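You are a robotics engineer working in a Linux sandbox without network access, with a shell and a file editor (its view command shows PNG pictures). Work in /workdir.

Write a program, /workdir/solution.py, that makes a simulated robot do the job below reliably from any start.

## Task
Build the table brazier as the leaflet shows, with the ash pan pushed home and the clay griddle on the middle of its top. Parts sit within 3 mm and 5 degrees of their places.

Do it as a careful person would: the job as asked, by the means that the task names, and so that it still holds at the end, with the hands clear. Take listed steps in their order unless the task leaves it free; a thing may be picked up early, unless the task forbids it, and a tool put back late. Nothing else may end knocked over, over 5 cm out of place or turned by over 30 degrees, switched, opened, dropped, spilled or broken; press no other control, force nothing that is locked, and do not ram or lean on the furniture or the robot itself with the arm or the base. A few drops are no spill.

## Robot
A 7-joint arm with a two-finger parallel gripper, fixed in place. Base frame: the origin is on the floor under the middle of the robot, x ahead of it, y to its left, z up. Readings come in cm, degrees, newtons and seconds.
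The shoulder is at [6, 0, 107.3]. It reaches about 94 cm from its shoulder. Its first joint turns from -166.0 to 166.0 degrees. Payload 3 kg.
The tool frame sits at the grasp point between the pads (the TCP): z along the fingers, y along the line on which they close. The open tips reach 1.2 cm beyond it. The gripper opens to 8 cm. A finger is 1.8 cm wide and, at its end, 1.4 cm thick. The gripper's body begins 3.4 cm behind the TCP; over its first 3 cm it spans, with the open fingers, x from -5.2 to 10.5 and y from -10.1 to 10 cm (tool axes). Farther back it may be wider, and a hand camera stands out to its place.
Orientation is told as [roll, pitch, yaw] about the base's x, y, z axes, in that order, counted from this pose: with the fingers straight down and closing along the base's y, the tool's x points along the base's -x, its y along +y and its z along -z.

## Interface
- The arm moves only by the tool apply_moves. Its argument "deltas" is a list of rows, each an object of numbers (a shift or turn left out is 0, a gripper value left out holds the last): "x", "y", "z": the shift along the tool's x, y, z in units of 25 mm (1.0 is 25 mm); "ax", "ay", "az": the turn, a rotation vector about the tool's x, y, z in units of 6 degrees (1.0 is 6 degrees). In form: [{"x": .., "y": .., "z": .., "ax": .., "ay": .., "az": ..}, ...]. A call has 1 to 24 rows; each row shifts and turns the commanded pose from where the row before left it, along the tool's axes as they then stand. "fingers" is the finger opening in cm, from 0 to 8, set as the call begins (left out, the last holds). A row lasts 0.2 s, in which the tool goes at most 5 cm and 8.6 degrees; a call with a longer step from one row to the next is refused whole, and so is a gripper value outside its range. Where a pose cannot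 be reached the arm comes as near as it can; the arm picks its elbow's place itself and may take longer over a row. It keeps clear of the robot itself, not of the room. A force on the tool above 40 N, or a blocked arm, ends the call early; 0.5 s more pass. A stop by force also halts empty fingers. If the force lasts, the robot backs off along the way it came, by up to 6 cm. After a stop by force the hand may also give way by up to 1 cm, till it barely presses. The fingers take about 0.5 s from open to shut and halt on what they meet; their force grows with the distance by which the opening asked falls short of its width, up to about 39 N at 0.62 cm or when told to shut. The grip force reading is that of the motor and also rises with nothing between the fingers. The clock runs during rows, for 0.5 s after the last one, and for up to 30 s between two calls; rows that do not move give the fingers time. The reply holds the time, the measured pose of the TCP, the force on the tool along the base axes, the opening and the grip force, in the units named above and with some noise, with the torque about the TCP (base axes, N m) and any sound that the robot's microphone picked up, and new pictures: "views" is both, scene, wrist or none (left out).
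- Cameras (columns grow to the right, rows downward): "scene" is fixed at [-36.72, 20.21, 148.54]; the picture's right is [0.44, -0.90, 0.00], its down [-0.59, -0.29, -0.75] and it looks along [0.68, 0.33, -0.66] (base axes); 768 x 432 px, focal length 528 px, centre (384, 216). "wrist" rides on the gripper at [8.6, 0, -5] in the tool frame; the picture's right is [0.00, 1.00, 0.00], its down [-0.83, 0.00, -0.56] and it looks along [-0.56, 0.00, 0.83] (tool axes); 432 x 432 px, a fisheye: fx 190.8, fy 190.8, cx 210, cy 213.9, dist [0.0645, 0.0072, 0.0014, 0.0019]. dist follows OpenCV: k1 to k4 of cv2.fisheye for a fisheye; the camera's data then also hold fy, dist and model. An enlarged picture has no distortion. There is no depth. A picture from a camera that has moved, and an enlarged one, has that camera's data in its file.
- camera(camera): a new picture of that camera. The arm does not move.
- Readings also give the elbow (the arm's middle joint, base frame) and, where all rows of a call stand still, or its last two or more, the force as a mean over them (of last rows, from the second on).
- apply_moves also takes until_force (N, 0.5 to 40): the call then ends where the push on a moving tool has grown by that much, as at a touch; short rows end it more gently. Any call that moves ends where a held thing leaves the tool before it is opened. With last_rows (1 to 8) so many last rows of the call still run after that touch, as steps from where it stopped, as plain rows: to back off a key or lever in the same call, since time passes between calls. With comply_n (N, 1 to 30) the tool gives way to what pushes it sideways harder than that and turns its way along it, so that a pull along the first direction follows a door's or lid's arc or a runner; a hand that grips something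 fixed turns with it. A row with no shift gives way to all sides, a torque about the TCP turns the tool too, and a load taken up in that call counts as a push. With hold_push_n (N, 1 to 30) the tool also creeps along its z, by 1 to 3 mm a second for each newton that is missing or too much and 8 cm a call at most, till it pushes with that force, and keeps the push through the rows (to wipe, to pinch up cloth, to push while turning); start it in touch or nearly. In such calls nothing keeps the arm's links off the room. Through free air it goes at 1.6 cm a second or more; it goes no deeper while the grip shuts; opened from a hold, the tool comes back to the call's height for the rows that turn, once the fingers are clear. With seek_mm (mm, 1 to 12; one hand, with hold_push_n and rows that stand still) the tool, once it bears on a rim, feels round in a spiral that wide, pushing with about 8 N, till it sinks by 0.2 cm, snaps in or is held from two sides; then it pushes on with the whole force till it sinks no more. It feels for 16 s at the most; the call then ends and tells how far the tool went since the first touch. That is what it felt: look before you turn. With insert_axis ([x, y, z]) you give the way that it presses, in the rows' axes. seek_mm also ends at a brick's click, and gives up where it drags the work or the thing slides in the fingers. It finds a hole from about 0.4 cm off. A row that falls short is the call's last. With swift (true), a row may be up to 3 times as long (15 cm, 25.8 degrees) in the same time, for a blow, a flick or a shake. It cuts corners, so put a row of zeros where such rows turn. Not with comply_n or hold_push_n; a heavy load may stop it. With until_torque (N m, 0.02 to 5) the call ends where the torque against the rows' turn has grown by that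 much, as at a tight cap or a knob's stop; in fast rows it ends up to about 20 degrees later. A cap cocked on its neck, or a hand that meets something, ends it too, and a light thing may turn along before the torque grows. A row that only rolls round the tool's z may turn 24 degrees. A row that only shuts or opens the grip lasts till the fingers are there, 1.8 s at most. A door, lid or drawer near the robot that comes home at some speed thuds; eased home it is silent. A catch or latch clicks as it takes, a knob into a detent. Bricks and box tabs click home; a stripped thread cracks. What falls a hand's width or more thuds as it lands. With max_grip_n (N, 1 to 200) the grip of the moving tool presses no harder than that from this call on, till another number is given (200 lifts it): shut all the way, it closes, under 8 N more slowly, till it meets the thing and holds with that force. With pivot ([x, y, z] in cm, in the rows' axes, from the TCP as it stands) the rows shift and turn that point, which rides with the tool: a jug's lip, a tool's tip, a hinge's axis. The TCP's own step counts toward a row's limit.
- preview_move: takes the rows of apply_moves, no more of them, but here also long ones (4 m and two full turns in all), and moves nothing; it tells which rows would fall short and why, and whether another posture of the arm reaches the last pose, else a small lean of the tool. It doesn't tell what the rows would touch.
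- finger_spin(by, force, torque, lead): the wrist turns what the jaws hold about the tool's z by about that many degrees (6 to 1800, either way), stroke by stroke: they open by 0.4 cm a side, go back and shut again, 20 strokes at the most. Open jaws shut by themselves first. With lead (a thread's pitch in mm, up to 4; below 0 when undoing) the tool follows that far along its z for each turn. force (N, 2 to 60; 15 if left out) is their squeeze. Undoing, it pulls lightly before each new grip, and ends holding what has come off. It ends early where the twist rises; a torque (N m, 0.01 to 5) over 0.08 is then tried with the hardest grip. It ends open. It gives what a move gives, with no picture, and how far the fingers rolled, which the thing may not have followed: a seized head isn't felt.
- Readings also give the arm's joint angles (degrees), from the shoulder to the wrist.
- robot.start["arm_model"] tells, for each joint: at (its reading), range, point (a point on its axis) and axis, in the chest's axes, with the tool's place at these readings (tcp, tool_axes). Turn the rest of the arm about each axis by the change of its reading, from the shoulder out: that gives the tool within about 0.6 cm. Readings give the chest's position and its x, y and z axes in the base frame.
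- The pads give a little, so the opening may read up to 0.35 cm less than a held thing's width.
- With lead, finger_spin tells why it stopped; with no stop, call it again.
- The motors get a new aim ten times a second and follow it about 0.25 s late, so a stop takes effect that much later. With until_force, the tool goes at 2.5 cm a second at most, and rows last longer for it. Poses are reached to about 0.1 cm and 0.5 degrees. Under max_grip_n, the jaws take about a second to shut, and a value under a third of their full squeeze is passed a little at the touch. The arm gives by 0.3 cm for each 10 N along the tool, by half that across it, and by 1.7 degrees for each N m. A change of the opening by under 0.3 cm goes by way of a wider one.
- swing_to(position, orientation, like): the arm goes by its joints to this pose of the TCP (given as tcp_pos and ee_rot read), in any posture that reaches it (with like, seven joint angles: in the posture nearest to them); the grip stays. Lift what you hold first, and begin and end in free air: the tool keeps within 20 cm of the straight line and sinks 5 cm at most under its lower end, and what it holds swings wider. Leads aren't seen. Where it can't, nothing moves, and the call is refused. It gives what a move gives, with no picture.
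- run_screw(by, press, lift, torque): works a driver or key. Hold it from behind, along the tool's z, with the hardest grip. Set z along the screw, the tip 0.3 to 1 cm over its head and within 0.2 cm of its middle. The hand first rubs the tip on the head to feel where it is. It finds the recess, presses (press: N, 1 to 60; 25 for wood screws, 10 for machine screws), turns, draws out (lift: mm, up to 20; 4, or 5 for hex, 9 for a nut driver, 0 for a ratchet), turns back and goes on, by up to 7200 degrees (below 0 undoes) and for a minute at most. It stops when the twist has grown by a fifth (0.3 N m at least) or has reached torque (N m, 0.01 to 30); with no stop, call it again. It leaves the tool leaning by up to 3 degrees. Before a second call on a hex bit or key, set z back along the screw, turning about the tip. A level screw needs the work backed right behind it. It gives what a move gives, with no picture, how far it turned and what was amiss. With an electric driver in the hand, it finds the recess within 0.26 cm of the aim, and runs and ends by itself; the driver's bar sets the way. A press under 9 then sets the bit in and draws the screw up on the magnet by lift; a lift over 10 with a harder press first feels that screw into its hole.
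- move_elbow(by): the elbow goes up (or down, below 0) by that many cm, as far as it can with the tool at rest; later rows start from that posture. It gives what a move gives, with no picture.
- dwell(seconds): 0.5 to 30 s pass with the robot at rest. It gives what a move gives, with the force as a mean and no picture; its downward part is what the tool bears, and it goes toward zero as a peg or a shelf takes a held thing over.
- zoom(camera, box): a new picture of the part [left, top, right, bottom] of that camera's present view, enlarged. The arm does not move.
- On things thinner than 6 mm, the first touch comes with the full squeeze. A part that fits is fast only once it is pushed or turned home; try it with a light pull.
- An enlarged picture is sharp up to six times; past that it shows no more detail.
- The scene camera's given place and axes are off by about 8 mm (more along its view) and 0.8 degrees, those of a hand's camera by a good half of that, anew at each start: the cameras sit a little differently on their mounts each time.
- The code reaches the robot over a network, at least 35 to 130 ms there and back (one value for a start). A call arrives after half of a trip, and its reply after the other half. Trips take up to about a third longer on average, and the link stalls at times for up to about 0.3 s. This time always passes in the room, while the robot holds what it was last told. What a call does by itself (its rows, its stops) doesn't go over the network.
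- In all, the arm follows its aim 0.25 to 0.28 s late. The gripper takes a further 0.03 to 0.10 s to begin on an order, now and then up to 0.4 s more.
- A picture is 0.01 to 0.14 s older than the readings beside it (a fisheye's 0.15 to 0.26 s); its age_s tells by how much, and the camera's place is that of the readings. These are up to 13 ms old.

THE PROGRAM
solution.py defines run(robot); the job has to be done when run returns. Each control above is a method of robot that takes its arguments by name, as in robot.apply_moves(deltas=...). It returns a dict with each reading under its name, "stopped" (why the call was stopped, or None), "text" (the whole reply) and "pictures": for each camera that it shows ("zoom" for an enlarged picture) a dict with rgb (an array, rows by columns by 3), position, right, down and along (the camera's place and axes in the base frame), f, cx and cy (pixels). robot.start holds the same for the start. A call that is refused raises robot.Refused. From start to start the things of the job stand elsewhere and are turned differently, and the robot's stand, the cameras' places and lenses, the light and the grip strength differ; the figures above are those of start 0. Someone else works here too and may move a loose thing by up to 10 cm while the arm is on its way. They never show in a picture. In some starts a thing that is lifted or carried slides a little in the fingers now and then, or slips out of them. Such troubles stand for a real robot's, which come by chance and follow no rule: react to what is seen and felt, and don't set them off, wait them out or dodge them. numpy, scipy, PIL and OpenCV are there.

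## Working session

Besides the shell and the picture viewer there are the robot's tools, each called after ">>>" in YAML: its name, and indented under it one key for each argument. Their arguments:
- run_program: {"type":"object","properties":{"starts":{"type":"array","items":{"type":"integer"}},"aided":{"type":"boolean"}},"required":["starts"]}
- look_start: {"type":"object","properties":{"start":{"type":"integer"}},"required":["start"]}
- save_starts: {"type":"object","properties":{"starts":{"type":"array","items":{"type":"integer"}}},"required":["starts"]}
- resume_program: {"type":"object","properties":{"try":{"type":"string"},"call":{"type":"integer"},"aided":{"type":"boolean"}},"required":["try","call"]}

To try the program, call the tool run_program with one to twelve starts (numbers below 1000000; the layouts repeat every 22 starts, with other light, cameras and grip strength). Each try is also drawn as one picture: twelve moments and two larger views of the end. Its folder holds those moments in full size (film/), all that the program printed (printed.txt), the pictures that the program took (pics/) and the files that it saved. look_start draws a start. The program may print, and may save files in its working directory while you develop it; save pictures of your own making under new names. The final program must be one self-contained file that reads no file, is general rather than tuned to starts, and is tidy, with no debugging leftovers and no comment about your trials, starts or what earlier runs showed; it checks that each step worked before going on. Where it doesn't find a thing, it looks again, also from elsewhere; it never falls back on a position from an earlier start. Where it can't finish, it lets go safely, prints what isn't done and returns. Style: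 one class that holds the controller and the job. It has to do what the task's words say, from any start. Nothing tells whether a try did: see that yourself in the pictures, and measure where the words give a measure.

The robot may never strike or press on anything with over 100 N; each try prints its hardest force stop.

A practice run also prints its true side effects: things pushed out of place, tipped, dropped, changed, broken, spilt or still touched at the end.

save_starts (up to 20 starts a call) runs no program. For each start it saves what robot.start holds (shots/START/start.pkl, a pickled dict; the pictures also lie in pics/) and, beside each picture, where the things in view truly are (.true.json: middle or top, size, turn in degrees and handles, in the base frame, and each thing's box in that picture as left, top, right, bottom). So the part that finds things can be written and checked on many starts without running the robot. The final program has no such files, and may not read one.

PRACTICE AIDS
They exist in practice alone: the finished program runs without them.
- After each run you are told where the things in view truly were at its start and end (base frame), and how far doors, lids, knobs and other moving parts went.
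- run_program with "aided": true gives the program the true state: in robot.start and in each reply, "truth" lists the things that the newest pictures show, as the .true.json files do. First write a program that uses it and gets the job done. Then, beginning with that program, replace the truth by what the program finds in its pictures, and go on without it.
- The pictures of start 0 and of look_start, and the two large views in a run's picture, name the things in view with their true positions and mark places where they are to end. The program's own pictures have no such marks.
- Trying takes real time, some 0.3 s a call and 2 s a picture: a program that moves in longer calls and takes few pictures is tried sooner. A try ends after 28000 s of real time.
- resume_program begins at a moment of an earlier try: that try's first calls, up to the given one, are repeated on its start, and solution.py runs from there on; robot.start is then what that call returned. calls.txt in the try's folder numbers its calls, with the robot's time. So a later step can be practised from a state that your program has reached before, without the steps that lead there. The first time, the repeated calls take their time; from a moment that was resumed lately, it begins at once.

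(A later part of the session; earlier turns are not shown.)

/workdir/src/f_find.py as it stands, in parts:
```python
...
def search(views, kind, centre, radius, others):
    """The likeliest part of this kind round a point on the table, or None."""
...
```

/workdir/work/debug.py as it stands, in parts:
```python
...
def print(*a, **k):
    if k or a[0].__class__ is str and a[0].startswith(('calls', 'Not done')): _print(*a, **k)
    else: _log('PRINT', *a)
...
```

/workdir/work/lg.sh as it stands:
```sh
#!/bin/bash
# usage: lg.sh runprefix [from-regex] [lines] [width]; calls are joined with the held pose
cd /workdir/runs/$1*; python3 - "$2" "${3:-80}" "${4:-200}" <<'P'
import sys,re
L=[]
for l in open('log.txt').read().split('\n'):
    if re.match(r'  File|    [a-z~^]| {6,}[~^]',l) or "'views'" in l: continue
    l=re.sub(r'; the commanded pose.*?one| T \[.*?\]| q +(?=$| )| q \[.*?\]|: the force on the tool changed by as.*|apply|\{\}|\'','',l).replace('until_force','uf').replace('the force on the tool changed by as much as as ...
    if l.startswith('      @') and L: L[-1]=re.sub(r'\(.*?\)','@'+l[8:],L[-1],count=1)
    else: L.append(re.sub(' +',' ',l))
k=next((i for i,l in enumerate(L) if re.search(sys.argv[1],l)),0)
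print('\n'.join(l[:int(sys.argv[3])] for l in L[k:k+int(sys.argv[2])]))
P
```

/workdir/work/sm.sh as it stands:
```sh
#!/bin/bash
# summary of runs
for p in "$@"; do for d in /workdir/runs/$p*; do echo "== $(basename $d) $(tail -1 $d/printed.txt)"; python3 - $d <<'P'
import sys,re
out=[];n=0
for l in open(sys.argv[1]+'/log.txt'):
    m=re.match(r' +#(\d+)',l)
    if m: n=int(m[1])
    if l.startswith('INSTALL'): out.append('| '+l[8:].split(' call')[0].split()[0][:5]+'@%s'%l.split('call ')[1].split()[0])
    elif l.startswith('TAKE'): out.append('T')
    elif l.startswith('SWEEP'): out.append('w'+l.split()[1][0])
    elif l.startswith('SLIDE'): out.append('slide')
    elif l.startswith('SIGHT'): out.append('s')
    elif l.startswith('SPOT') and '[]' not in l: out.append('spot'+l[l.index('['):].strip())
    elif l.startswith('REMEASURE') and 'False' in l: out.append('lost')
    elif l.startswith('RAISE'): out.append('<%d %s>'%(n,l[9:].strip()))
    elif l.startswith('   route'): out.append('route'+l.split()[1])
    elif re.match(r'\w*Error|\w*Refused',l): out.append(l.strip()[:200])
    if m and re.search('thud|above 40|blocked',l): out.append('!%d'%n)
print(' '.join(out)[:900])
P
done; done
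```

>>> run_program:
  starts: [400,401,402,403,404,405,406,407,408,409,410,411]

```text
start 400: the program ran to its end; ended at 890 s after 400 calls; force stops 0; side effects: none; picture: runs/041_start400/film.png
truly, at the start (base frame, cm): pierced wall middle [43.0, 37.2, 79.3], turned 0.0 degrees; handle wall middle [31.1, 58.2, 75.5], turned -168.0 degrees; handle wall middle [42.8, 29.0, 75.8], turned 38.0 degrees; draught wall middle [43.0, 33.9, 79.3], turned 0.0 degrees; ash pan middle [58.5, 41.1, 75.7], turned 0.0 degrees; fire grate middle [56.0, 58.0, 75.5], turned 0.0 degrees; pot frame middle [1.0, 57.5, 75.0], turned 0.0 degrees; clay griddle middle [3.0, 39.0, 75.5], turned 20.0 degrees; wall rack middle [43.0, 40.0, 75.1], turned 0.0 degrees; brazier base middle [23.5, 44.1, 79.9], turned 0.0 degrees
truly, at the end (base frame, cm): handle wall middle [16.8, 45.4, 80.3], turned 90.0 degrees; draught wall middle [23.6, 38.9, 80.3], turned 0.0 degrees; ash pan middle [23.7, 43.4, 77.5], turned 0.0 degrees; pot frame middle [23.5, 45.4, 85.9], turned 0.0 degrees; clay griddle middle [23.6, 45.3, 88.5], turned -2.0 degrees; brazier base middle [23.6, 44.1, 79.9], turned 0.0 degrees; wall rack middle [43.1, 40.1, 75.1], turned 0.0 degrees; brazier leaflet middle [26.5, 76.6, 87.3], turned 0.0 degrees
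calls 400 t 889.9 real 1181 cpu 207

start 401: the program ran to its end; ended at 608 s after 306 calls; force stops 0; side effects: none; picture: runs/041_start401/film.png
truly, at the start (base frame, cm): pierced wall middle [58.8, 4.4, 79.3], turned -44.0 degrees; handle wall middle [61.1, 6.7, 79.3], turned -44.0 degrees; handle wall middle [72.7, 18.9, 75.5], turned -99.0 degrees; draught wall middle [56.5, 2.0, 79.3], turned -44.0 degrees; ash pan middle [74.0, -3.1, 75.7], turned -36.0 degrees; fire grate middle [87.8, 8.9, 75.5], turned 143.0 degrees; pot frame middle [44.9, 50.6, 75.0], turned -45.0 degrees; clay griddle middle [33.2, 36.1, 75.5], turned -25.0 degrees; hinge fork middle [15.4, 51.8, 76.8], turned -45.0 degrees; ring bracket middle [22.3, 59.2, 75.7], turned -41.0 degrees; column sleeve middle [9.5, 59.0, 77.7], turned -45.0 degrees; brazier base middle [51.4, 25.2, 79.9], turned -45.0 degrees
truly, at the end (base frame, cm): handle wall middle [57.1, 21.4, 80.3], turned -135.0 degrees; draught wall middle [47.7, 21.6, 80.3], turned -45.0 degrees; ash pan middle [50.9, 24.7, 77.5], turned -45.0 degrees; fire grate middle [52.4, 26.3, 81.1], turned 135.0 degrees; pot frame middle [52.2, 26.2, 85.9], turned -45.0 degrees; clay griddle middle [52.3, 26.3, 88.5], turned -45.0 degrees; brazier base middle [51.4, 25.2, 79.9], turned -45.0 degrees; wall rack middle [60.7, 6.4, 75.1], turned -44.0 degrees; brazier leaflet middle [75.6, 45.2, 87.3], turned -45.0 degrees
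calls 306 t 608.2 real 949 cpu 142

start 402: the program ran to its end; ended at 641 s after 313 calls; force stops 0; side effects: none; picture: runs/041_start402/film.png
truly, at the start (base frame, cm): pierced wall middle [51.8, 37.6, 79.3], turned -7.0 degrees; handle wall middle [65.8, 49.1, 75.5], turned -162.0 degrees; handle wall middle [51.4, 52.7, 75.6], turned 128.0 degrees; draught wall middle [51.4, 34.3, 79.3], turned -7.0 degrees; ash pan middle [70.3, 34.0, 75.7], turned -28.0 degrees; fire grate middle [69.3, 62.4, 75.5], turned 69.0 degrees; pot frame middle [11.0, 57.5, 75.0], turned 0.0 degrees; clay griddle middle [11.5, 38.1, 75.5], turned 166.0 degrees; brazier base middle [33.5, 44.1, 79.9], turned 0.0 degrees; wall rack middle [52.1, 40.3, 75.1], turned -7.0 degrees; brazier leaflet middle [36.5, 75.4, 87.3], turned 0.0 degrees
truly, at the end (base frame, cm): handle wall middle [26.7, 45.5, 80.3], turned 90.0 degrees; handle wall middle [40.3, 45.4, 80.3], turned -90.0 degrees; draught wall middle [33.5, 38.9, 80.3], turned 0.0 degrees; ash pan middle [33.4, 43.4, 77.5], turned 0.0 degrees; fire grate middle [33.6, 45.5, 81.1], turned 0.0 degrees; pot frame middle [33.5, 45.4, 85.9], turned 0.0 degrees; clay griddle middle [33.5, 45.4, 88.5], turned -178.0 degrees; brazier base middle [33.5, 44.1, 79.9], turned 0.0 degrees; wall rack middle [52.1, 40.3, 75.1], turned -7.0 degrees; brazier leaflet middle [36.5, 75.4, 87.3], turned 0.0 degrees
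calls 313 t 640.8 real 916 cpu 130

start 403: the program ran to its end; ended at 707 s after 331 calls; force stops 0; side effects: none; picture: runs/041_start403/film.png
truly, at the start (base frame, cm): pierced wall middle [48.1, 34.1, 79.3], turned -2.0 degrees; handle wall middle [45.5, 57.2, 75.5], turned -50.0 degrees; handle wall middle [48.3, 41.9, 79.3], turned -2.0 degrees; draught wall middle [48.0, 30.8, 79.3], turned -2.0 degrees; ash pan middle [63.4, 39.7, 75.7], turned -1.0 degrees; fire grate middle [62.6, 58.2, 75.5], turned 82.0 degrees; pot frame middle [6.0, 57.5, 75.0], turned 0.0 degrees; clay griddle middle [8.0, 39.0, 75.5], turned 20.0 degrees; wall rack middle [48.2, 36.9, 75.1], turned -2.0 degrees
truly, at the end (base frame, cm): handle wall middle [35.3, 45.6, 80.3], turned -90.0 degrees; draught wall middle [28.5, 39.0, 80.3], turned 0.0 degrees; ash pan middle [28.6, 43.5, 77.5], turned 0.0 degrees; fire grate middle [28.6, 45.5, 81.1], turned 0.0 degrees; pot frame middle [28.6, 45.6, 85.9], turned 0.0 degrees; clay griddle middle [28.6, 45.6, 88.5], turned 1.0 degrees; brazier base middle [28.6, 44.2, 79.9], turned 0.0 degrees; wall rack middle [48.2, 36.9, 75.1], turned -2.0 degrees; brazier leaflet middle [31.5, 75.4, 87.3], turned 0.0 degrees
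calls 331 t 706.9 real 1020 cpu 156

start 404: the program ran to its end; ended at 484 s after 175 calls; force stops 0; side effects: none; picture: runs/041_start404/film.png
truly, at the start (base frame, cm): pierced wall middle [46.6, 36.6, 79.3], turned 2.0 degrees; handle wall middle [42.8, 56.8, 75.9], turned 88.0 degrees; handle wall middle [48.7, 52.0, 76.0], turned -111.0 degrees; draught wall middle [46.8, 33.3, 79.3], turned 2.0 degrees; ash pan middle [64.5, 46.7, 75.7], turned 12.0 degrees; fire grate middle [63.3, 64.9, 75.5], turned 92.0 degrees; pot frame middle [6.2, 55.9, 75.0], turned 178.0 degrees; clay griddle middle [8.0, 37.1, 75.5], turned 175.0 degrees; brazier base middle [28.5, 44.1, 79.9], turned 0.0 degrees; wall rack middle [46.5, 39.4, 75.1], turned 2.0 degrees
truly, at the end (base frame, cm): pierced wall middle [28.5, 52.3, 80.3], turned 0.0 degrees; handle wall middle [37.6, 44.9, 78.4], turned -53.0 degrees; handle wall middle [30.0, 44.9, 78.4], turned 108.0 degrees; draught wall middle [47.7, 32.2, 79.3], turned 6.0 degrees; ash pan middle [64.5, 46.7, 75.7], turned 12.0 degrees; fire grate middle [63.3, 64.9, 75.5], turned 92.0 degrees; pot frame middle [6.2, 55.9, 75.0], turned 178.0 degrees; clay griddle middle [8.0, 37.1, 75.5], turned 175.0 degrees; brazier base middle [28.5, 44.2, 79.9], turned 0.0 degrees; wall rack middle [47.2, 38.4, 75.1], turned 6.0 degrees; brazier leaflet middle [31.5, 75.4, 87.3], turned 0.0 degrees
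Not done: handle wall, handle wall, draught wall, ash pan, grate, pot frame, griddle
calls 175 t 483.7 real 948 cpu 204

start 405: the program ran to its end; ended at 591 s after 277 calls; force stops 0; side effects: none; picture: runs/041_start405/film.png
truly, at the start (base frame, cm): pierced wall middle [41.3, 39.5, 79.3], turned 1.0 degrees; handle wall middle [40.8, 59.4, 75.5], turned 157.0 degrees; handle wall middle [41.3, 47.4, 79.3], turned 1.0 degrees; draught wall middle [41.4, 36.2, 79.3], turned 1.0 degrees; ash pan middle [58.5, 45.9, 75.7], turned 10.0 degrees; fire grate middle [59.1, 63.6, 75.5], turned 9.0 degrees; pot frame middle [1.0, 62.5, 75.0], turned 0.0 degrees; clay griddle middle [4.8, 43.1, 75.5], turned 87.0 degrees; hinge fork middle [-20.7, 42.5, 76.8], turned 0.0 degrees; ring bracket middle [-21.1, 52.6, 75.7], turned 4.0 degrees; column sleeve middle [-30.0, 43.5, 77.7], turned 0.0 degrees; brazier base middle [23.5, 49.1, 79.9], turned 0.0 degrees; hinge pin middle [-40.0, 40.7, 74.9], turned 0.0 degrees
truly, at the end (base frame, cm): handle wall middle [16.7, 50.5, 80.3], turned 91.0 degrees; handle wall middle [30.3, 50.6, 80.3], turned -89.0 degrees; draught wall middle [23.5, 44.0, 80.3], turned 1.0 degrees; ash pan middle [23.4, 48.5, 77.5], turned 1.0 degrees; fire grate middle [23.4, 50.6, 81.1], turned 0.0 degrees; pot frame middle [23.5, 50.6, 85.9], turned 1.0 degrees; clay griddle middle [23.4, 50.5, 88.5], turned -179.0 degrees; brazier base middle [23.5, 49.2, 79.9], turned 1.0 degrees; wall rack middle [41.3, 42.4, 75.1], turned 1.0 degrees; brazier leaflet middle [26.5, 80.4, 87.3], turned 0.0 degrees
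calls 277 t 591.1 real 915 cpu 136

start 406: the program ran to its end; ended at 632 s after 306 calls; force stops 0; side effects: none; picture: runs/041_start406/film.png
truly, at the start (base frame, cm): pierced wall middle [54.8, 1.5, 79.3], turned -34.0 degrees; handle wall middle [75.9, 11.4, 75.5], turned 148.0 degrees; handle wall middle [59.2, 8.0, 79.3], turned -34.0 degrees; draught wall middle [52.9, -1.2, 79.3], turned -34.0 degrees; ash pan middle [70.1, -6.2, 75.7], turned -45.0 degrees; fire grate middle [92.7, 16.0, 75.5], turned -52.0 degrees; pot frame middle [41.4, 47.0, 75.0], turned -45.0 degrees; clay griddle middle [25.8, 35.6, 75.5], turned -122.0 degrees; ring bracket middle [18.7, 55.7, 75.7], turned -41.0 degrees; hinge fork middle [11.9, 48.2, 76.8], turned -45.0 degrees; brazier base middle [47.8, 21.7, 79.9], turned -45.0 degrees; column sleeve middle [6.0, 55.5, 77.7], turned -45.0 degrees; brazier leaflet middle [72.3, 41.5, 87.3], turned -45.0 degrees
truly, at the end (base frame, cm): handle wall middle [44.0, 27.5, 80.3], turned 45.0 degrees; draught wall middle [44.2, 18.1, 80.3], turned -45.0 degrees; ash pan middle [47.3, 21.2, 77.5], turned -45.0 degrees; fire grate middle [48.9, 22.7, 81.1], turned -45.0 degrees; pot frame middle [48.7, 22.7, 85.9], turned -45.0 degrees; clay griddle middle [48.8, 22.7, 88.5], turned -45.0 degrees; brazier base middle [47.9, 21.7, 79.9], turned -45.0 degrees; wall rack middle [56.3, 3.8, 75.1], turned -34.0 degrees; brazier leaflet middle [72.3, 41.5, 87.3], turned -45.0 degrees
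calls 306 t 632.2 real 930 cpu 130

start 407: the program ran to its end; ended at 628 s after 310 calls; force stops 0; side effects: none; picture: runs/041_start407/film.png
truly, at the start (base frame, cm): pierced wall middle [52.1, 34.1, 79.3], turned -3.0 degrees; handle wall middle [52.3, 37.4, 79.3], turned -3.0 degrees; handle wall middle [53.1, 56.4, 75.5], turned 153.0 degrees; draught wall middle [51.9, 30.8, 79.3], turned -3.0 degrees; ash pan middle [68.2, 36.7, 75.7], turned 169.0 degrees; fire grate middle [70.0, 58.6, 75.5], turned 15.0 degrees; pot frame middle [13.2, 56.8, 75.0], turned -5.0 degrees; clay griddle middle [9.9, 35.7, 75.5], turned -25.0 degrees; hinge fork middle [-10.7, 37.5, 76.8], turned 0.0 degrees; ring bracket middle [-11.1, 47.6, 75.7], turned 4.0 degrees; column sleeve middle [-20.0, 38.5, 77.7], turned 0.0 degrees; brazier base middle [33.5, 44.1, 79.9], turned 0.0 degrees
truly, at the end (base frame, cm): handle wall middle [40.4, 45.7, 80.3], turned -90.0 degrees; handle wall middle [26.8, 45.5, 80.3], turned 90.0 degrees; draught wall middle [33.6, 39.0, 80.3], turned 0.0 degrees; ash pan middle [33.7, 43.5, 77.5], turned 0.0 degrees; fire grate middle [33.5, 45.6, 81.1], turned 0.0 degrees; pot frame middle [33.5, 45.6, 85.9], turned 1.0 degrees; clay griddle middle [33.6, 45.4, 88.5], turned 2.0 degrees; brazier base middle [33.6, 44.2, 79.9], turned 0.0 degrees; wall rack middle [52.3, 36.8, 75.1], turned -3.0 degrees; brazier leaflet middle [36.5, 75.4, 87.3], turned 0.0 degrees
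calls 310 t 627.6 real 912 cpu 124

start 408: the program ran to its end; ended at 597 s after 305 calls; force stops 0; side effects: none; picture: runs/041_start408/film.png
truly, at the start (base frame, cm): pierced wall middle [42.0, 34.8, 79.3], turned 4.0 degrees; handle wall middle [41.6, 54.6, 75.5], turned -169.0 degrees; handle wall middle [41.5, 42.6, 79.3], turned 4.0 degrees; draught wall middle [42.2, 31.5, 79.3], turned 4.0 degrees; ash pan middle [58.8, 38.5, 75.7], turned -25.0 degrees; fire grate middle [58.0, 60.4, 75.5], turned 84.0 degrees; pot frame middle [0.0, 56.8, 75.0], turned -5.0 degrees; clay griddle middle [2.5, 34.5, 75.5], turned 110.0 degrees; brazier base middle [23.5, 44.1, 79.9], turned 0.0 degrees; wall rack middle [41.8, 37.6, 75.1], turned 4.0 degrees
truly, at the end (base frame, cm): handle wall middle [30.3, 45.5, 80.3], turned -90.0 degrees; draught wall middle [23.6, 38.9, 80.3], turned 0.0 degrees; ash pan middle [23.7, 43.4, 77.5], turned 0.0 degrees; fire grate middle [23.5, 45.5, 81.1], turned 1.0 degrees; pot frame middle [23.5, 45.4, 85.9], turned 0.0 degrees; clay griddle middle [23.5, 45.4, 88.5], turned -179.0 degrees; brazier base middle [23.6, 44.1, 79.9], turned 0.0 degrees; wall rack middle [41.8, 37.5, 75.1], turned 4.0 degrees; brazier leaflet middle [25.3, 76.0, 87.3], turned -1.0 degrees
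calls 305 t 597.3 real 916 cpu 125

start 409: the program ran to its end; ended at 641 s after 360 calls; force stops 0; side effects: none; picture: runs/041_start409/film.png
truly, at the start (base frame, cm): pierced wall middle [48.6, 39.4, 79.3], turned -3.0 degrees; handle wall middle [48.8, 42.6, 79.3], turned -3.0 degrees; handle wall middle [49.0, 47.2, 79.3], turned -3.0 degrees; draught wall middle [48.5, 36.1, 79.3], turned -3.0 degrees; ash pan middle [64.9, 47.0, 75.7], turned -8.0 degrees; fire grate middle [48.1, 60.4, 75.5], turned 82.0 degrees; pot frame middle [6.0, 62.5, 75.0], turned 0.0 degrees; clay griddle middle [8.0, 44.0, 75.5], turned 20.0 degrees; wall rack middle [48.8, 42.2, 75.1], turned -3.0 degrees
truly, at the end (base frame, cm): handle wall middle [35.3, 50.5, 80.3], turned -90.0 degrees; draught wall middle [28.7, 43.9, 80.3], turned 0.0 degrees; ash pan middle [28.5, 48.4, 77.5], turned 0.0 degrees; fire grate middle [28.7, 50.5, 81.1], turned 0.0 degrees; pot frame middle [28.5, 50.4, 85.9], turned 0.0 degrees; clay griddle middle [28.5, 50.5, 88.5], turned 1.0 degrees; brazier base middle [28.6, 49.1, 79.9], turned 0.0 degrees; wall rack middle [48.8, 42.5, 75.1], turned -2.0 degrees; brazier leaflet middle [31.5, 80.4, 87.3], turned 0.0 degrees
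calls 360 t 641.3 real 1016 cpu 146

start 410: the program ran to its end; ended at 557 s after 263 calls; force stops 0; side effects: none; picture: runs/041_start410/film.png
truly, at the start (base frame, cm): pierced wall middle [56.9, 37.0, 79.3], turned -6.0 degrees; handle wall middle [57.2, 40.3, 79.3], turned -6.0 degrees; handle wall middle [40.7, 58.7, 75.5], turned -179.0 degrees; draught wall middle [56.6, 33.7, 79.3], turned -6.0 degrees; ash pan middle [72.3, 37.3, 75.7], turned 177.0 degrees; fire grate middle [60.1, 57.7, 75.5], turned 2.0 degrees; pot frame middle [11.0, 57.5, 75.0], turned 0.0 degrees; clay griddle middle [13.0, 39.0, 75.5], turned 20.0 degrees; brazier base middle [33.5, 44.1, 79.9], turned 0.0 degrees; brazier leaflet middle [36.5, 75.4, 87.3], turned 0.0 degrees; ring bracket middle [-11.1, 47.6, 75.7], turned 4.0 degrees; hinge fork middle [-10.7, 37.5, 76.8], turned 0.0 degrees; column sleeve middle [-20.0, 38.5, 77.7], turned 0.0 degrees
truly, at the end (base frame, cm): handle wall middle [40.4, 45.5, 80.3], turned -90.0 degrees; handle wall middle [26.8, 45.5, 80.3], turned 90.0 degrees; draught wall middle [33.6, 39.0, 80.3], turned 0.0 degrees; ash pan middle [33.6, 43.4, 77.5], turned 0.0 degrees; fire grate middle [33.6, 45.5, 81.1], turned 0.0 degrees; pot frame middle [33.6, 45.5, 85.9], turned 0.0 degrees; clay griddle middle [33.6, 45.5, 88.5], turned 1.0 degrees; brazier base middle [33.5, 44.1, 79.9], turned 0.0 degrees; brazier leaflet middle [36.5, 75.4, 87.3], turned 0.0 degrees; wall rack middle [57.2, 39.8, 75.1], turned -6.0 degrees
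calls 263 t 556.4 real 869 cpu 124

start 411: the program ran to its end; ended at 470 s after 204 calls; force stops 0; side effects: none; picture: runs/041_start411/film.png
truly, at the start (base frame, cm): pierced wall middle [58.3, 7.0, 79.3], turned -52.0 degrees; handle wall middle [60.9, 9.0, 79.3], turned -52.0 degrees; handle wall middle [76.1, 12.3, 75.5], turned -45.0 degrees; draught wall middle [55.7, 5.0, 79.3], turned -52.0 degrees; ash pan middle [72.2, -6.4, 75.7], turned -41.0 degrees; fire grate middle [91.9, 16.7, 75.5], turned -114.0 degrees; pot frame middle [44.9, 50.6, 75.0], turned -45.0 degrees; clay griddle middle [33.3, 35.6, 75.5], turned -25.0 degrees; brazier base middle [51.4, 25.2, 79.9], turned -45.0 degrees; wall rack middle [60.5, 8.7, 75.1], turned -52.0 degrees
truly, at the end (base frame, cm): pierced wall middle [57.1, 30.8, 80.3], turned -45.0 degrees; handle wall middle [57.1, 21.4, 80.3], turned -135.0 degrees; handle wall middle [53.3, 24.8, 76.9], turned 42.0 degrees; draught wall middle [55.7, 4.9, 79.3], turned -52.0 degrees; ash pan middle [72.2, -6.4, 75.7], turned -41.0 degrees; fire grate middle [91.9, 16.7, 75.5], turned -114.0 degrees; pot frame middle [44.9, 50.6, 75.0], turned -45.0 degrees; clay griddle middle [33.3, 35.6, 75.5], turned -25.0 degrees; brazier base middle [51.4, 25.2, 79.9], turned -45.0 degrees; wall rack middle [60.5, 8.7, 75.1], turned -52.0 degrees; brazier leaflet middle [75.6, 45.2, 87.3], turned -45.0 degrees
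Not done: handle wall, draught wall, ash pan, grate, pot frame, griddle
calls 204 t 469.5 real 888 cpu 166
```

```bash
cd /workdir; work/sm.sh 041
```

```text
== 041_start400 calls 400 t 889.9 real 1181 cpu 207
| pierc@20 T s wT s wT | handl@60 T <70 glide the handle wall slipped out of the fingers> T s s wT | handl@123 slide T s <147 travel the handle wall slipped out of the fingers> slide T <184 glide the handle wall slipped out of the fingers> slide slide T s s wT | draug@264 T s | ash@288 T s s | grate@324 T s s | pot@349 T s s | gridd@372 T s s
== 041_start401 calls 306 t 608.2 real 949 cpu 142
| pierc@20 T s | handl@45 T s wT | handl@73 T s s | draug@107 T s | ash@133 T s s | grate@167 slide slide T s s s | pot@221 T s s s s | gridd@281 T s s
== 041_start402 calls 313 t 640.8 real 916 cpu 130
| pierc@20 T s wT | handl@49 T s s T s wT | handl@103 T s s | draug@133 T s wT | ash@166 T s s | grate@201 slide route-0.2 slide slide T s s | pot@262 T s s | gridd@289 T s s
== 041_start403 calls 331 t 706.9 real 1020 cpu 156
| pierc@20 T s | handl@44 T s wT | handl@76 slide T s s wF s wF s wT | draug@156 T s | ash@182 T <192 glide the ash pan slipped out of the fingers> T s s <217 advance the ash pan does not go through the notch> route-1.3 <218 travel the arm was stopped on its way (stopped in row 7: the force on the tool changed by as much as was asked; the commanded pose now lies on the row's line, as far along as the tool got)> !220 T s s | grate@260 T s s | pot@284 T s s | gridd@309 T s s
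== 041_start404 calls 175 t 483.7 real 948 cpu 204
| pierc@20 T s wT | handl@52 slide T <71 take the hand met something on the way to the handle wall> T <82 glide the handle wall slipped out of the fingers> slide T s <114 travel the handle wall slipped out of the fingers> lost lost lost lost lost lost lost <132 locate the handle wall is not where it was> lost <146 advance the hand cannot get at the handle wall> <150 advance the hand cannot get at the handle wall> <154 advance the hand cannot get at the handle wall> <158 advance the hand cannot get at the handle wall> <162 advance the hand cannot get at the handle wall> <166 advance the hand cannot get at the handle wall> <170 advance the hand cannot get at the handle wall> <174 advance the hand cannot get at the handle wall>
== 041_start405 calls 277 t 591.1 real 915 cpu 136
| pierc@20 T s wT | handl@53 T s | handl@77 T s s wT | draug@117 T s | ash@142 T s s | grate@175 slide <183 slide the fingers did not come to bear on the grate> T s s | pot@214 T s s | gridd@237 T <247 glide the griddle slipped out of the fingers> T s s
== 041_start406 calls 306 t 632.2 real 930 cpu 130
| pierc@20 T s wT | handl@52 T s wT | handl@84 T s s | draug@114 T s wT s wT | ash@163 T s s | grate@210 slide slide T s s | pot@258 T s s | gridd@283 T s s
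== 041_start407 calls 310 t 627.6 real 912 cpu 124
| pierc@20 T s | handl@44 T s | handl@77 T s s wT | draug@111 T s | ash@143 T s T s s | grate@198 slide slide slide T s s | pot@258 T s s | gridd@287 T s s
== 041_start408 calls 305 t 597.3 real 916 cpu 125
| pierc@20 T s | handl@45 T s wT | handl@76 slide T s s wT | draug@143 T s wT | ash@170 T s T s s | grate@219 T s s | pot@245 T <254 take the fingers did not get the pot frame> T s s | gridd@283 T s s
== 041_start409 calls 360 t 641.3 real 1016 cpu 146
| pierc@20 T s wT | handl@53 T s wT | handl@84 T s wF | draug@125 T s wF s wT s wT s wT s wT s wT | ash@209 T s s | grate@254 T s s | pot@280 T s s s s | gridd@337 T s s
== 041_start410 calls 263 t 556.4 real 869 cpu 124
| pierc@20 T s | handl@45 T s | handl@69 slide T s s wT | draug@116 T s | ash@140 T lost <145 take the ash pan is no longer where it was> T s s | grate@187 T s s | pot@213 T s s | gridd@237 T s s
== 041_start411 calls 204 t 469.5 real 888 cpu 166
| pierc@20 T s | handl@44 T s wT s wT | handl@87 T s s <107 enter the handle wall slipped out of the fingers> <119 advance the hand cannot get at the handle wall> <126 advance the hand cannot get at the handle wall> <133 advance the hand cannot get at the handle wall> <140 advance the hand cannot get at the handle wall> <147 advance the hand cannot get at the handle wall> <154 advance the hand cannot get at the handle wall> <161 advance the hand cannot get at the handle wall> <168 advance the hand cannot get at the handle wall> <175 advance the hand cannot get at the handle wall> <182 advance the hand cannot get at the handle wall> <189 advance the hand cannot get at the handle wall> <196 advance the hand cannot get at the handle wall> <203 advance the hand cannot get at the handle wall>
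```

```bash
cd /workdir; cat > work/hs.py <<'P'
import glob,re,sys
for d in sorted(sum([glob.glob('/workdir/runs/'+a+'*') for a in sys.argv[1:]],[])):
    try: L=open(d+'/log.txt').read().split('\n')
    except: continue
    for i,l in enumerate(L):
        if l.startswith('TAKE handle') and 'open 6.8' in l:
            out=[];g=''
            for m in L[i+1:i+90]:
                if m.startswith(('ROUND','AGAIN')): break
                if "'fingers': 0.0" in m: g=re.search(r'w (\S+ \S+)',m)[1]+' z'+re.search(r'\(\S+ \S+ (\S+) \|',m)[1]+' Fz'+re.search(r'F \[.*?, .*?, (.*?)\]',m)[1]
                if m.startswith('SIGHT'): out.append(re.search(r'from grip \((\S+) \S+ (\S+) \| \S+ (\S+)',m).groups())
                if m.startswith('RAISE'): out.append(m[9:50])
            sc=re.search(r'scoop (\d+)',l)[1]
            print(d[14:],'sc',sc,g,' '.join('('+' '.join(o)+')' if isinstance(o,tuple) else o for o in out[:4]))
P
python3 work/hs.py 041; work/lg.sh 041_start400 'TAKE handle' 12 200;  work/lg.sh 041_start411 'TAKE handle.*open 6.8' 26 200
```

```text
041_start400 sc 30 5.23 21.8 z2.44 Fz0.07 glide the handle wall slipped out of the 
041_start400 sc 46 5.22 22.1 z2.42 Fz0.17 (-0.00 0.01 12.6) (-0.19 0.18 12.4)
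041_start400 sc 62 5.21 22.5 z2.63 Fz0.17 (-0.22 0.27 8.6) travel the handle wall slipped out of the
041_start400 sc 54 5.22 22.3 z2.62 Fz0.19 glide the handle wall slipped out of the 
041_start400 sc 62 5.24 21.9 z2.49 Fz0.18 (-0.40 0.15 10.9) (-0.30 0.04 11.6)
041_start401 sc 62 5.21 40.3 z2.48 Fz0.22 (0.29 0.10 -20.2) (0.19 0.10 -17.8)
041_start402 sc 46 5.21 31.9 z2.51 Fz-0.02 (0.28 -0.19 -4.3) (0.05 0.02 -3.7)
041_start402 sc 54 5.23 31.7 z2.49 Fz0.08 (-0.25 0.22 12.3) (-0.26 0.21 14.1)
041_start403 sc 46 5.26 29.8 z2.34 Fz0.12 (-0.16 0.26 8.7) (-0.02 0.62 1.9) (0.03 0.74 -8.5) (-0.03 0.88 -15.4)
041_start404 sc 46  take the hand met something on the way to
041_start404 sc 62 5.2 24.0 z3.59 Fz0.1 glide the handle wall slipped out of the 
041_start404 sc 46 5.26 24.2 z3.38 Fz0.22 (-0.24 1.31 -0.3) travel the handle wall slipped out of the
041_start405 sc 46 5.25 27.7 z2.34 Fz0.03 (-0.00 0.05 -9.3) (0.00 0.04 -9.2)
041_start406 sc 62 5.22 33.2 z2.45 Fz0.69 (-0.06 0.09 -1.7) (-0.24 0.11 6.3)
041_start407 sc 54 5.24 34.7 z2.38 Fz-0.01 (0.57 0.20 -35.6) (0.61 0.18 -35.5)
041_start408 sc 62 5.21 23.5 z2.55 Fz0.17 (-0.35 0.25 7.5) (-0.31 0.17 9.9)
041_start410 sc 62 5.19 38.3 z2.45 Fz0.13 (0.41 0.17 -17.3) (0.11 0.15 0.4)
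041_start411 sc 46 5.23 27.1 z2.51 Fz0.25 (0.18 0.81 12.3) (0.10 1.11 -3.6) enter the handle wall slipped out of the 
TAKE handle wall (-0.00 1.55 7.38 | -0.0 60.0 90.0) open 6.800000000000001 scoop 30 short 0.0
 #64 t151.4 24 {fingers: 6.8} (20.94 -18.73 8.19 | -6.6 -21.2 130.8) F [-0.3, -0.1, -0.1] w 6.83 0.2 
REMEASURE handle wall True (16.47 -13.31 3.18 | 110.8 -6.5 38.4) change (-0.04 -0.09 0.01 | -0.6 0.2 0.1) d008_re_handle_wall
 #67 t154.5 3 {uf: 6} (20.87 -18.69 4.92 | -7.0 -20.7 130.9) F [0.5, 0.0, 0.4] w 6.83 0.1
 #68 t156.5 7 {uf: 5} (21.00 -18.66 2.39 | -7.0 -20.7 130.8) F [0.7, -0.9, 0.0] w 6.83 0.0 
 #69 t158.1 4 {fingers: 0.0} (21.02 -18.66 2.44 | -7.0 -20.7 130.8) F [0.09, -0.17, 0.07] w 5.23 21.8
 #70 t161.8 13 {uf: 15} (20.98 -18.69 8.51 | -7.1 -20.6 130.8) F [-1.1, 0.4, -0.4] w 0.01 15.7 STOP 13: the held thing left the tool 
RAISE in glide the handle wall slipped out of the fingers
PRINT the handle wall slipped out of the fingers
 #71 t164.1 6 {uf: 10, fingers: 1.51} (21.06 -18.70 12.50 | -7.1 -20.6 130.8) F [-1.0, -0.4, 1.5] w 1.49 0.1
AGAIN call 71
 #72 t167.7 14 (22.67 -14.01 23.43 | -0.1 20.2 37.9) F [-0.3, 0.6, -0.4] w 1.49 0.1 
TAKE handle wall (-0.00 1.55 7.38 | -0.0 60.0 90.0) open 6.800000000000001 scoop 46 short 0.0
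 #91 t189.1 17 {fingers: 6.8} (26.44 4.89 8.33 | -0.4 0.4 90.1) F [0.6, 1.0, 0.0] w 6.78 0.0 
REMEASURE handle wall True (26.61 11.47 2.46 | 105.2 0.1 -0.1) change (-0.00 0.02 -0.06 | -0.5 -0.1 -0.5) d012_re_handle_wall
 #94 t192.2 3 {uf: 6} (26.50 4.80 4.71 | 0.2 0.7 90.0) F [0.3, -0.6, 0.1] w 6.78 0.1
 #95 t194.0 6 {uf: 5} (26.52 4.92 2.50 | 0.2 0.6 90.0) F [-0.5, -0.6, 1.5] w 6.78 0.0
 #96 t195.6 4 {fingers: 0.0} (26.52 4.91 2.51 | 0.1 0.6 90.0) F [-0.03, 0.15, 0.25] w 5.23 27.1
 #97 t198.8 13 {uf: 15} @(26.58 10.20 3.13 | 59.1 -0.0 -0.1) F [-1.0, -1.3, -2.1] w 5.07 23.0 
SIGHT handle wall base (-0.00 -0.00 0.00 | -0.0 0.0 0.0) item (26.61 8.90 1.41 | 47.0 0.0 -0.4) from grip (0.18 -0.02 0.81 | 0.0 12.3 0.3) [0.92/189] d013_sight_handle_wall
 #99 t205.8 23 (-7.16 0.06 20.40 | 0.3 34.2 -179.8) F [-0.8, 0.1, -2.7] w 5.07 22.5 
 BASE (0.16 0.06 0.02 | -0.0 -0.0 0.3) 0.80/952
SIGHT handle wall base (0.16 0.06 0.02 | -0.0 -0.0 0.3) item (-8.68 0.04 12.35 | 28.8 0.2 89.7) from grip (0.10 -0.07 1.11 | 0.0 -3.6 0.4) [0.73/160, 0.68/159, 0.94/234] d014_sight_handle_wall
 #103 t211.9 10 {uf: 6} @(-6.71 0.01 11.33 | 12.9 0.1 89.8) F [0.6, 0.3, -3.1] w 5.07 22.8 
 #104 t212.7 1 {uf: 6} @(-6.72 0.01 11.31 | 13.0 0.1 89.8) F [-0.4, 0.6, -2.7] w 5.07 22.7
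 #105 t213.5 1 {uf: 6} @(-6.61 -0.03 11.36 | 13.0 0.1 89.8) F [0.8, 0.3, -2.1] w 5.07 23.0
 #106 t216.4 11 {uf: 3} @(-6.57 0.04 10.39 | 13.0 0.1 89.8) F [-0.1, 0.2, -2.1] w 5.07 22.7 
 #107 t217.8 9 {uf: 4} (-7.99 0.07 18.46 | -0.1 54.1 -179.7) F [0.9, 1.0, -0.4] w 0.0 18.8 STOP 4: the held thing left the tool 
RAISE in enter the handle wall slipped out of the fingers
PRINT the handle wall slipped out of the fingers
 #108 t220.0 5 {uf: 10, fingers: 1.5} (-7.96 0.00 22.55 | -0.1 54.0 -179.8) F [0.4, -0.3, 1.1] w 1.5 0.1
AGAIN call 108
 #109 t223.7 15 (-5.40 4.20 23.08 | 0.6 20.1 80.2) F [0.0, -0.8, 1.0] w 1.5 0.0 
 #111 t227.6 11 (-10.01 -0.54 23.17 | 0.1 -5.1 10.7) F [0.7, -0.4, 0.4] w 1.5 0.1 
 #113 t232.9 19 (-2.78 -1.76 23.14 | 0.0 -5.0 150.7) F [0.7, 0.6, -0.3] w 1.5 0.1 
 BASE (-0.12 -0.11 -0.04 | -0.0 -0.0 -0.4) 0.70/1974
REMEASURE pot frame True (-22.49 11.91 -0.01 | 0.0 -0.0 90.1) change (-0.01 0.02 -0.01 | -0.0 0.0 0.0) d015_re_pot_frame
REMEASURE griddle True (-20.06 -6.81 -0.00 | 0.0 0.0 20.7) change (-0.02 -0.02 -0.00 | 0.0 -0.0 -0.0) d016_re_griddle
```

```bash
cd /workdir; cat > work/gs.py <<'P'
import glob,re,sys
rows=[]
for d in sorted(sum([glob.glob('/workdir/runs/'+a+'*') for a in sys.argv[1:]],[])):
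    try: L=open(d+'/log.txt').read().split('\n')
    except: continue
    s=[];G=[]
    for i,l in enumerate(L):
        if l.startswith('TAKE'):
            out=[];k=l.split()[1][:2]
            if 'open 6.8' in l: k='HH'
            for m in L[i+1:i+90]:
                if m.startswith(('ROUND','AGAIN')): break
                if "'fingers': 0.0" in m: G.append(float(re.search(r'w \S+ (\S+)',m)[1]))
                if m.startswith('SIGHT'): 
                    x,z,r=map(float,re.search(r'from grip \((\S+) \S+ (\S+) \| \S+ (\S+)',m).groups()); out.append('%.1f'%(x*x+z*z)**.5)
                if m.startswith('RAISE') and 'slipped' in m: out.append('OUT')
            o=[v for j,v in enumerate(out) if j==0 or v=='OUT' or abs(float(v)-float(out[j-1]))>0.15]
            s.append(k+':'+'>'.join(o))
    if G: rows.append((sorted(G)[len(G)//2],d[-3:],' '.join(s)))
for r in sorted(rows): print('%.0f'%r[0],r[1],r[2].replace('0.','.'))
P
python3 work/gs.py 034 035 038 041
```

```text
21 101 pi:.1 ha:.2 ha:.1 dr:.1 as:.2 as:.2 as:.0 as:.2 as:.1 as:.2 as:.1 as:.1 as:.1 as:.1 as:.1 as:.2
21 301 pi:.2 ha:.2 HH:OUT HH:OUT HH:.3 dr:.2 as:.2 gr:.1>1.0 po:.1 gr:.2
22 400 pi:.1 HH:OUT HH:.0>.3 HH:.3>OUT HH:OUT HH:.4 dr:.1 as:.2 gr:.1 po:.1 gr:.1
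23 111 pi:.1 ha:.1 ha:.4 dr:.2 as:.1 as:.2 as:.2 as:.3 as:.1 as:.2 as:.2 as:.2 as:.3 as:.1 as:.1 as:.2
24 408 pi:.1 ha:.1 HH:.4 dr:.1 as:.1 as:.1 gr:.1 po: po:.1 gr:.1
24 108 pi:.1 ha:.3 ha:.3
24 404 pi:.1 HH: HH:OUT HH:1.3>OUT
26 104 pi:.3 ha:.0 ha:.3 dr:.1 as:.2>.8 as:.2
26 303 pi:.1 ha:.1 HH:.0>.2 dr:.1 as: as:.2 gr:.1 po:.0 gr:.1
26 310 pi:.0 ha:.6 HH:.1 dr:1.5 as:.1 as:.2>OUT as:.1 gr:.1 po:.1 gr:.1
27 411 pi:.2 ha:.2 HH:.8>1.1>OUT
28 405 pi:1.3 ha:.2 HH:.1 dr:.1 as:.1 gr:.1 po:.0 gr:OUT gr:.1>.4
29 105 pi:.1 ha:.3 ha:.0>.4 dr:.3 as:.1 as:.1 as:.0 as:.1 as:.1 as:.1 as:.1 as:.1 as:.1 as:.1 as:.1 as:.1
30 308 pi:.1 ha:.1 HH:.1 dr:.1 as:.1 gr:.1 po:.1 gr:.1
30 403 pi:.0 ha:1.1 HH:.3>.6>.9 dr:.2 as:OUT as:.1 as:.1 gr:.1 po:.0 gr:.1
32 110 pi:.2 ha:.2 ha:.2>.4 dr:.1 as:.1>.3 gr:.0 po:.1 gr: gr:.1
32 305 pi:.2 ha:.2 HH:.1 dr:.0 as:.2 gr:.1 po:.1 gr:.1
32 402 pi:.2 HH:.3>.1 ha:.2 HH:.3 dr:.3 as:.1 gr:.0 po:.1 gr:.2
33 406 pi:.0 ha:.1 HH:.1>.3 dr:.1 as:.1 gr:.1 po:.2 gr:.1
34 112 pi:.1 ha:.2 HH:.0>.2 dr:.1 as:.1 as:.1 gr:.1 po:.1 gr:.3
34 300 pi:.0 ha:.1 HH:.3>.5 dr:.1 as:.3 as:.1 gr:.1 po:.2 po:.1>.4 gr:.2
35 109 pi:.4>.1 ha:.0 ha:.7 dr:.2 as:.1>.5
35 407 pi:.1 ha:.1 HH:.6 dr:.3 as:.1 as:.1 gr:.1 po:.1 gr:.2
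35 100 pi:.3 ha:.2 ha:.5>.2 dr:.2 as:.1 as:.0 as:.1 as:.1 as:.1 as:.1 as:.1 as:.1 as:.1 as:.1 as:.1 as:.1
36 106 pi:.3>.5
36 311 pi:.2 ha:.2 HH:.4 dr:.1 as:.2 gr:.1 po: po:.1 gr:.2
36 107 pi:.8 ha:.1 ha:.4>.7 dr:.1 as: as:.1 as:.0 as:.1 as:.3 as:.2 as:.3 as:.1 as:.3 as:.1 as:.2 as:.1
37 302 pi:.1 ha:.1 HH:.3 dr:.1 as:.1 gr:.1 po:.2 gr:.1
37 309 pi:.1 ha:.3 HH:.3 dr:.1 as:.1 gr:.1>.5 po:.1 gr:.1>OUT gr: gr:.1
37 113 pi:.2 ha:.1 HH:.3>.1 dr:.1 as:.1 gr:.0 po:OUT po:.1 gr:.1>OUT gr:.1
38 103 pi:.1 ha:.1 ha:.5>.3 dr:.1 as:.1>.7
38 304 pi:.8 ha:.2 HH:.4>.2 dr:.1 as: as:.2 gr:.1 po:.0 gr:.1
39 114 pi:.7
39 307 pi:.3 pi:.0 ha:.2 HH:.7>.3 dr:.2 as:.2 gr:.2 po:.2>.5 gr:.3
39 115 pi:.2 ha:.1 HH:.2 dr:.1 as:.1 gr:.1 po:.1 gr:.2
39 410 pi:.1 ha:.1 HH:.4>.2 dr:.1 as: as:.1 gr:.1 po:.0>.4 gr:.2
39 306 pi:.0 HH:.6>.4 HH:.5 dr:.2 as:.3 gr:.1 po:.1 gr:.2
40 409 pi:.1 ha:.1 ha:.2 dr:.3 as:.2 gr:.1 po:.0 gr:.3
40 401 pi:.1 ha:.1 HH:.3 dr:.1 as:.1 gr:.1 po:.1 gr:.1
41 102 pi:.1 ha:.3 ha:.8>OUT ha: ha: ha:
```

```bash
cd /workdir; ls runs/041_start400/state* | tr '\n' ' ' | sed 's/runs.041_start400.//g'; echo; grep -n "^TIP\|^HAND\|^DOWN\|def hand_boxes" -A3 src/e_arm.py | head -40; work/lg.sh 041_start400 'TAKE handle.*scoop 62' 14 170; work/lg.sh 041_start400 'TAKE handle.*scoop 54' 9 170
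```

```text
state120.pkl state123.pkl state134.pkl state148.pkl state154.pkl state170.pkl state185.pkl state191.pkl state20.pkl state202.pkl state213.pkl state255.pkl state261.pkl state264.pkl state285.pkl state288.pkl state313.pkl state321.pkl state324.pkl state346.pkl state349.pkl state369.pkl state372.pkl state396.pkl state57.pkl state60.pkl state71.pkl state77.pkl 
3:DOWN = turn(Y, 180)                            # the tool with its fingers straight down
4:TIP = 1.15                                     # how far the finger tips reach beyond the TCP
5-CAMERA_MOUNT = shift(8.62, 0, -5.04) @ turn(Y, -34.27) @ turn(Z, 90)
6:HAND = np.array([[(-2.3, -10.2, -6), (2.3, 10.2, -3.4)], [(-3.1, -10.2, -10.5), (3.1, 10.2, -6)],
7-                 [(-5.3, -1.8, -8.8), (-2, 1.8, -3.9)], [(6.9, -1.4, -9), (10.6, 1.4, -4.6)],
8-                 [(3, -0.7, -10.2), (7, 0.7, -6.5)], [(-4.5, -9.5, -15), (4.5, 10.2, -10.5)]])
9-
--
11:def hand_boxes(opening):
12-    """The hand's body and fingers in the tool frame."""
13-    finger = np.array([[(-0.9, 0, -0.6), (0.9, 1.4, TIP)], [(-1, 0.4, -1.4), (1, 1.9, -0.6)],
14-                       [(-1.05, 0.4, -3.4), (1.05, 2.5, -1.4)]]) + opening / 2 * Y
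TAKE handle wall (-0.00 1.74 7.38 | -0.0 60.0 90.0) open 6.800000000000001 scoop 62 short 0.0
 #138 t308.5 24 {fingers: 6.8} (8.63 14.81 14.66 | -6.9 -2.0 161.8) F [0.7, 0.4, -0.2] w 6.76 0.0 
 #139 t312.5 17 {fingers: 6.8} (8.52 15.94 8.53 | 0.3 17.3 -80.3) F [0.2, 0.0, 0.6] w 6.76 0.0 
REMEASURE handle wall True (9.53 9.79 2.48 | 104.8 0.1 -170.1) change (0.02 0.02 0.01 | 0.1 -0.0 0.1) d021_re_handle_wall
 #142 t315.7 3 {uf: 6} (8.50 16.07 5.08 | 0.3 17.2 -79.8) F [-0.1, -0.4, -0.3] w 6.76 0.0
 #143 t317.8 7 {uf: 5} (8.60 16.02 2.62 | 0.3 17.2 -79.8) F [0.2, -0.7, -0.2] w 6.76 0.0 
 #144 t319.4 4 {fingers: 0.0} (8.59 16.04 2.63 | 0.2 17.0 -79.9) F [0.02, -0.07, 0.17] w 5.21 22.5
 #145 t322.8 13 {uf: 15} @(9.11 12.52 2.11 | 42.9 -0.0 -169.9) F [-0.1, 0.2, -1.5] w 5.17 20.9 
SIGHT handle wall base (0.00 0.00 0.00 | 0.0 0.0 -0.0) item (8.93 13.42 1.37 | 34.3 0.1 -170.8) from grip (-0.22 -0.06 0.27 | -0.3 8.6 0.8) [0.86/189] d022_sight_handle_w
 #147 t327.8 24 (0.00 11.15 23.20 | 8.1 6.6 -109.0) F [-1.3, 1.0, 0.7] w 0.02 17.3 STOP 12: the held thing left the tool 
RAISE in travel the handle wall slipped out of the fingers
PRINT the handle wall slipped out of the fingers
 #148 t330.0 5 {uf: 10, fingers: 1.52} (0.14 11.12 27.22 | 8.1 6.5 -109.3) F [0.2, 0.6, 0.2] w 1.49 0.1
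AGAIN call 148
TAKE handle wall (-0.00 1.63 7.38 | -0.0 60.0 90.0) open 6.800000000000001 scoop 54 short 0.0
 #178 t425.2 20 {fingers: 6.8} (12.47 14.60 8.52 | -0.3 8.6 -119.3) F [0.2, 1.0, -1.3] w 6.76 0.0 
REMEASURE handle wall True (9.19 8.86 2.51 | 105.1 0.1 150.8) change (-0.00 -0.03 0.01 | -0.2 -0.0 -0.1) d028_re_handle_wall
 #181 t428.4 3 {uf: 6} (12.42 14.59 4.97 | 0.3 8.8 -119.3) F [-0.5, -0.2, -0.3] w 6.76 0.1
 #182 t430.4 7 {uf: 5} (12.28 14.41 2.60 | 0.3 8.8 -119.3) F [0.0, 0.0, 0.4] w 6.76 0.2 
 #183 t432.1 4 {fingers: 0.0} (12.31 14.41 2.62 | 0.2 8.8 -119.4) F [0.06, 0.17, 0.19] w 5.22 22.3
 #184 t435.4 13 {uf: 15} (12.19 14.49 8.34 | 0.2 8.9 -119.3) F [0.1, 0.5, 0.8] w 0.01 17.2 STOP 13: the held thing left the tool 
RAISE in glide the handle wall slipped out of the fingers
PRINT the handle wall slipped out of the fingers
```

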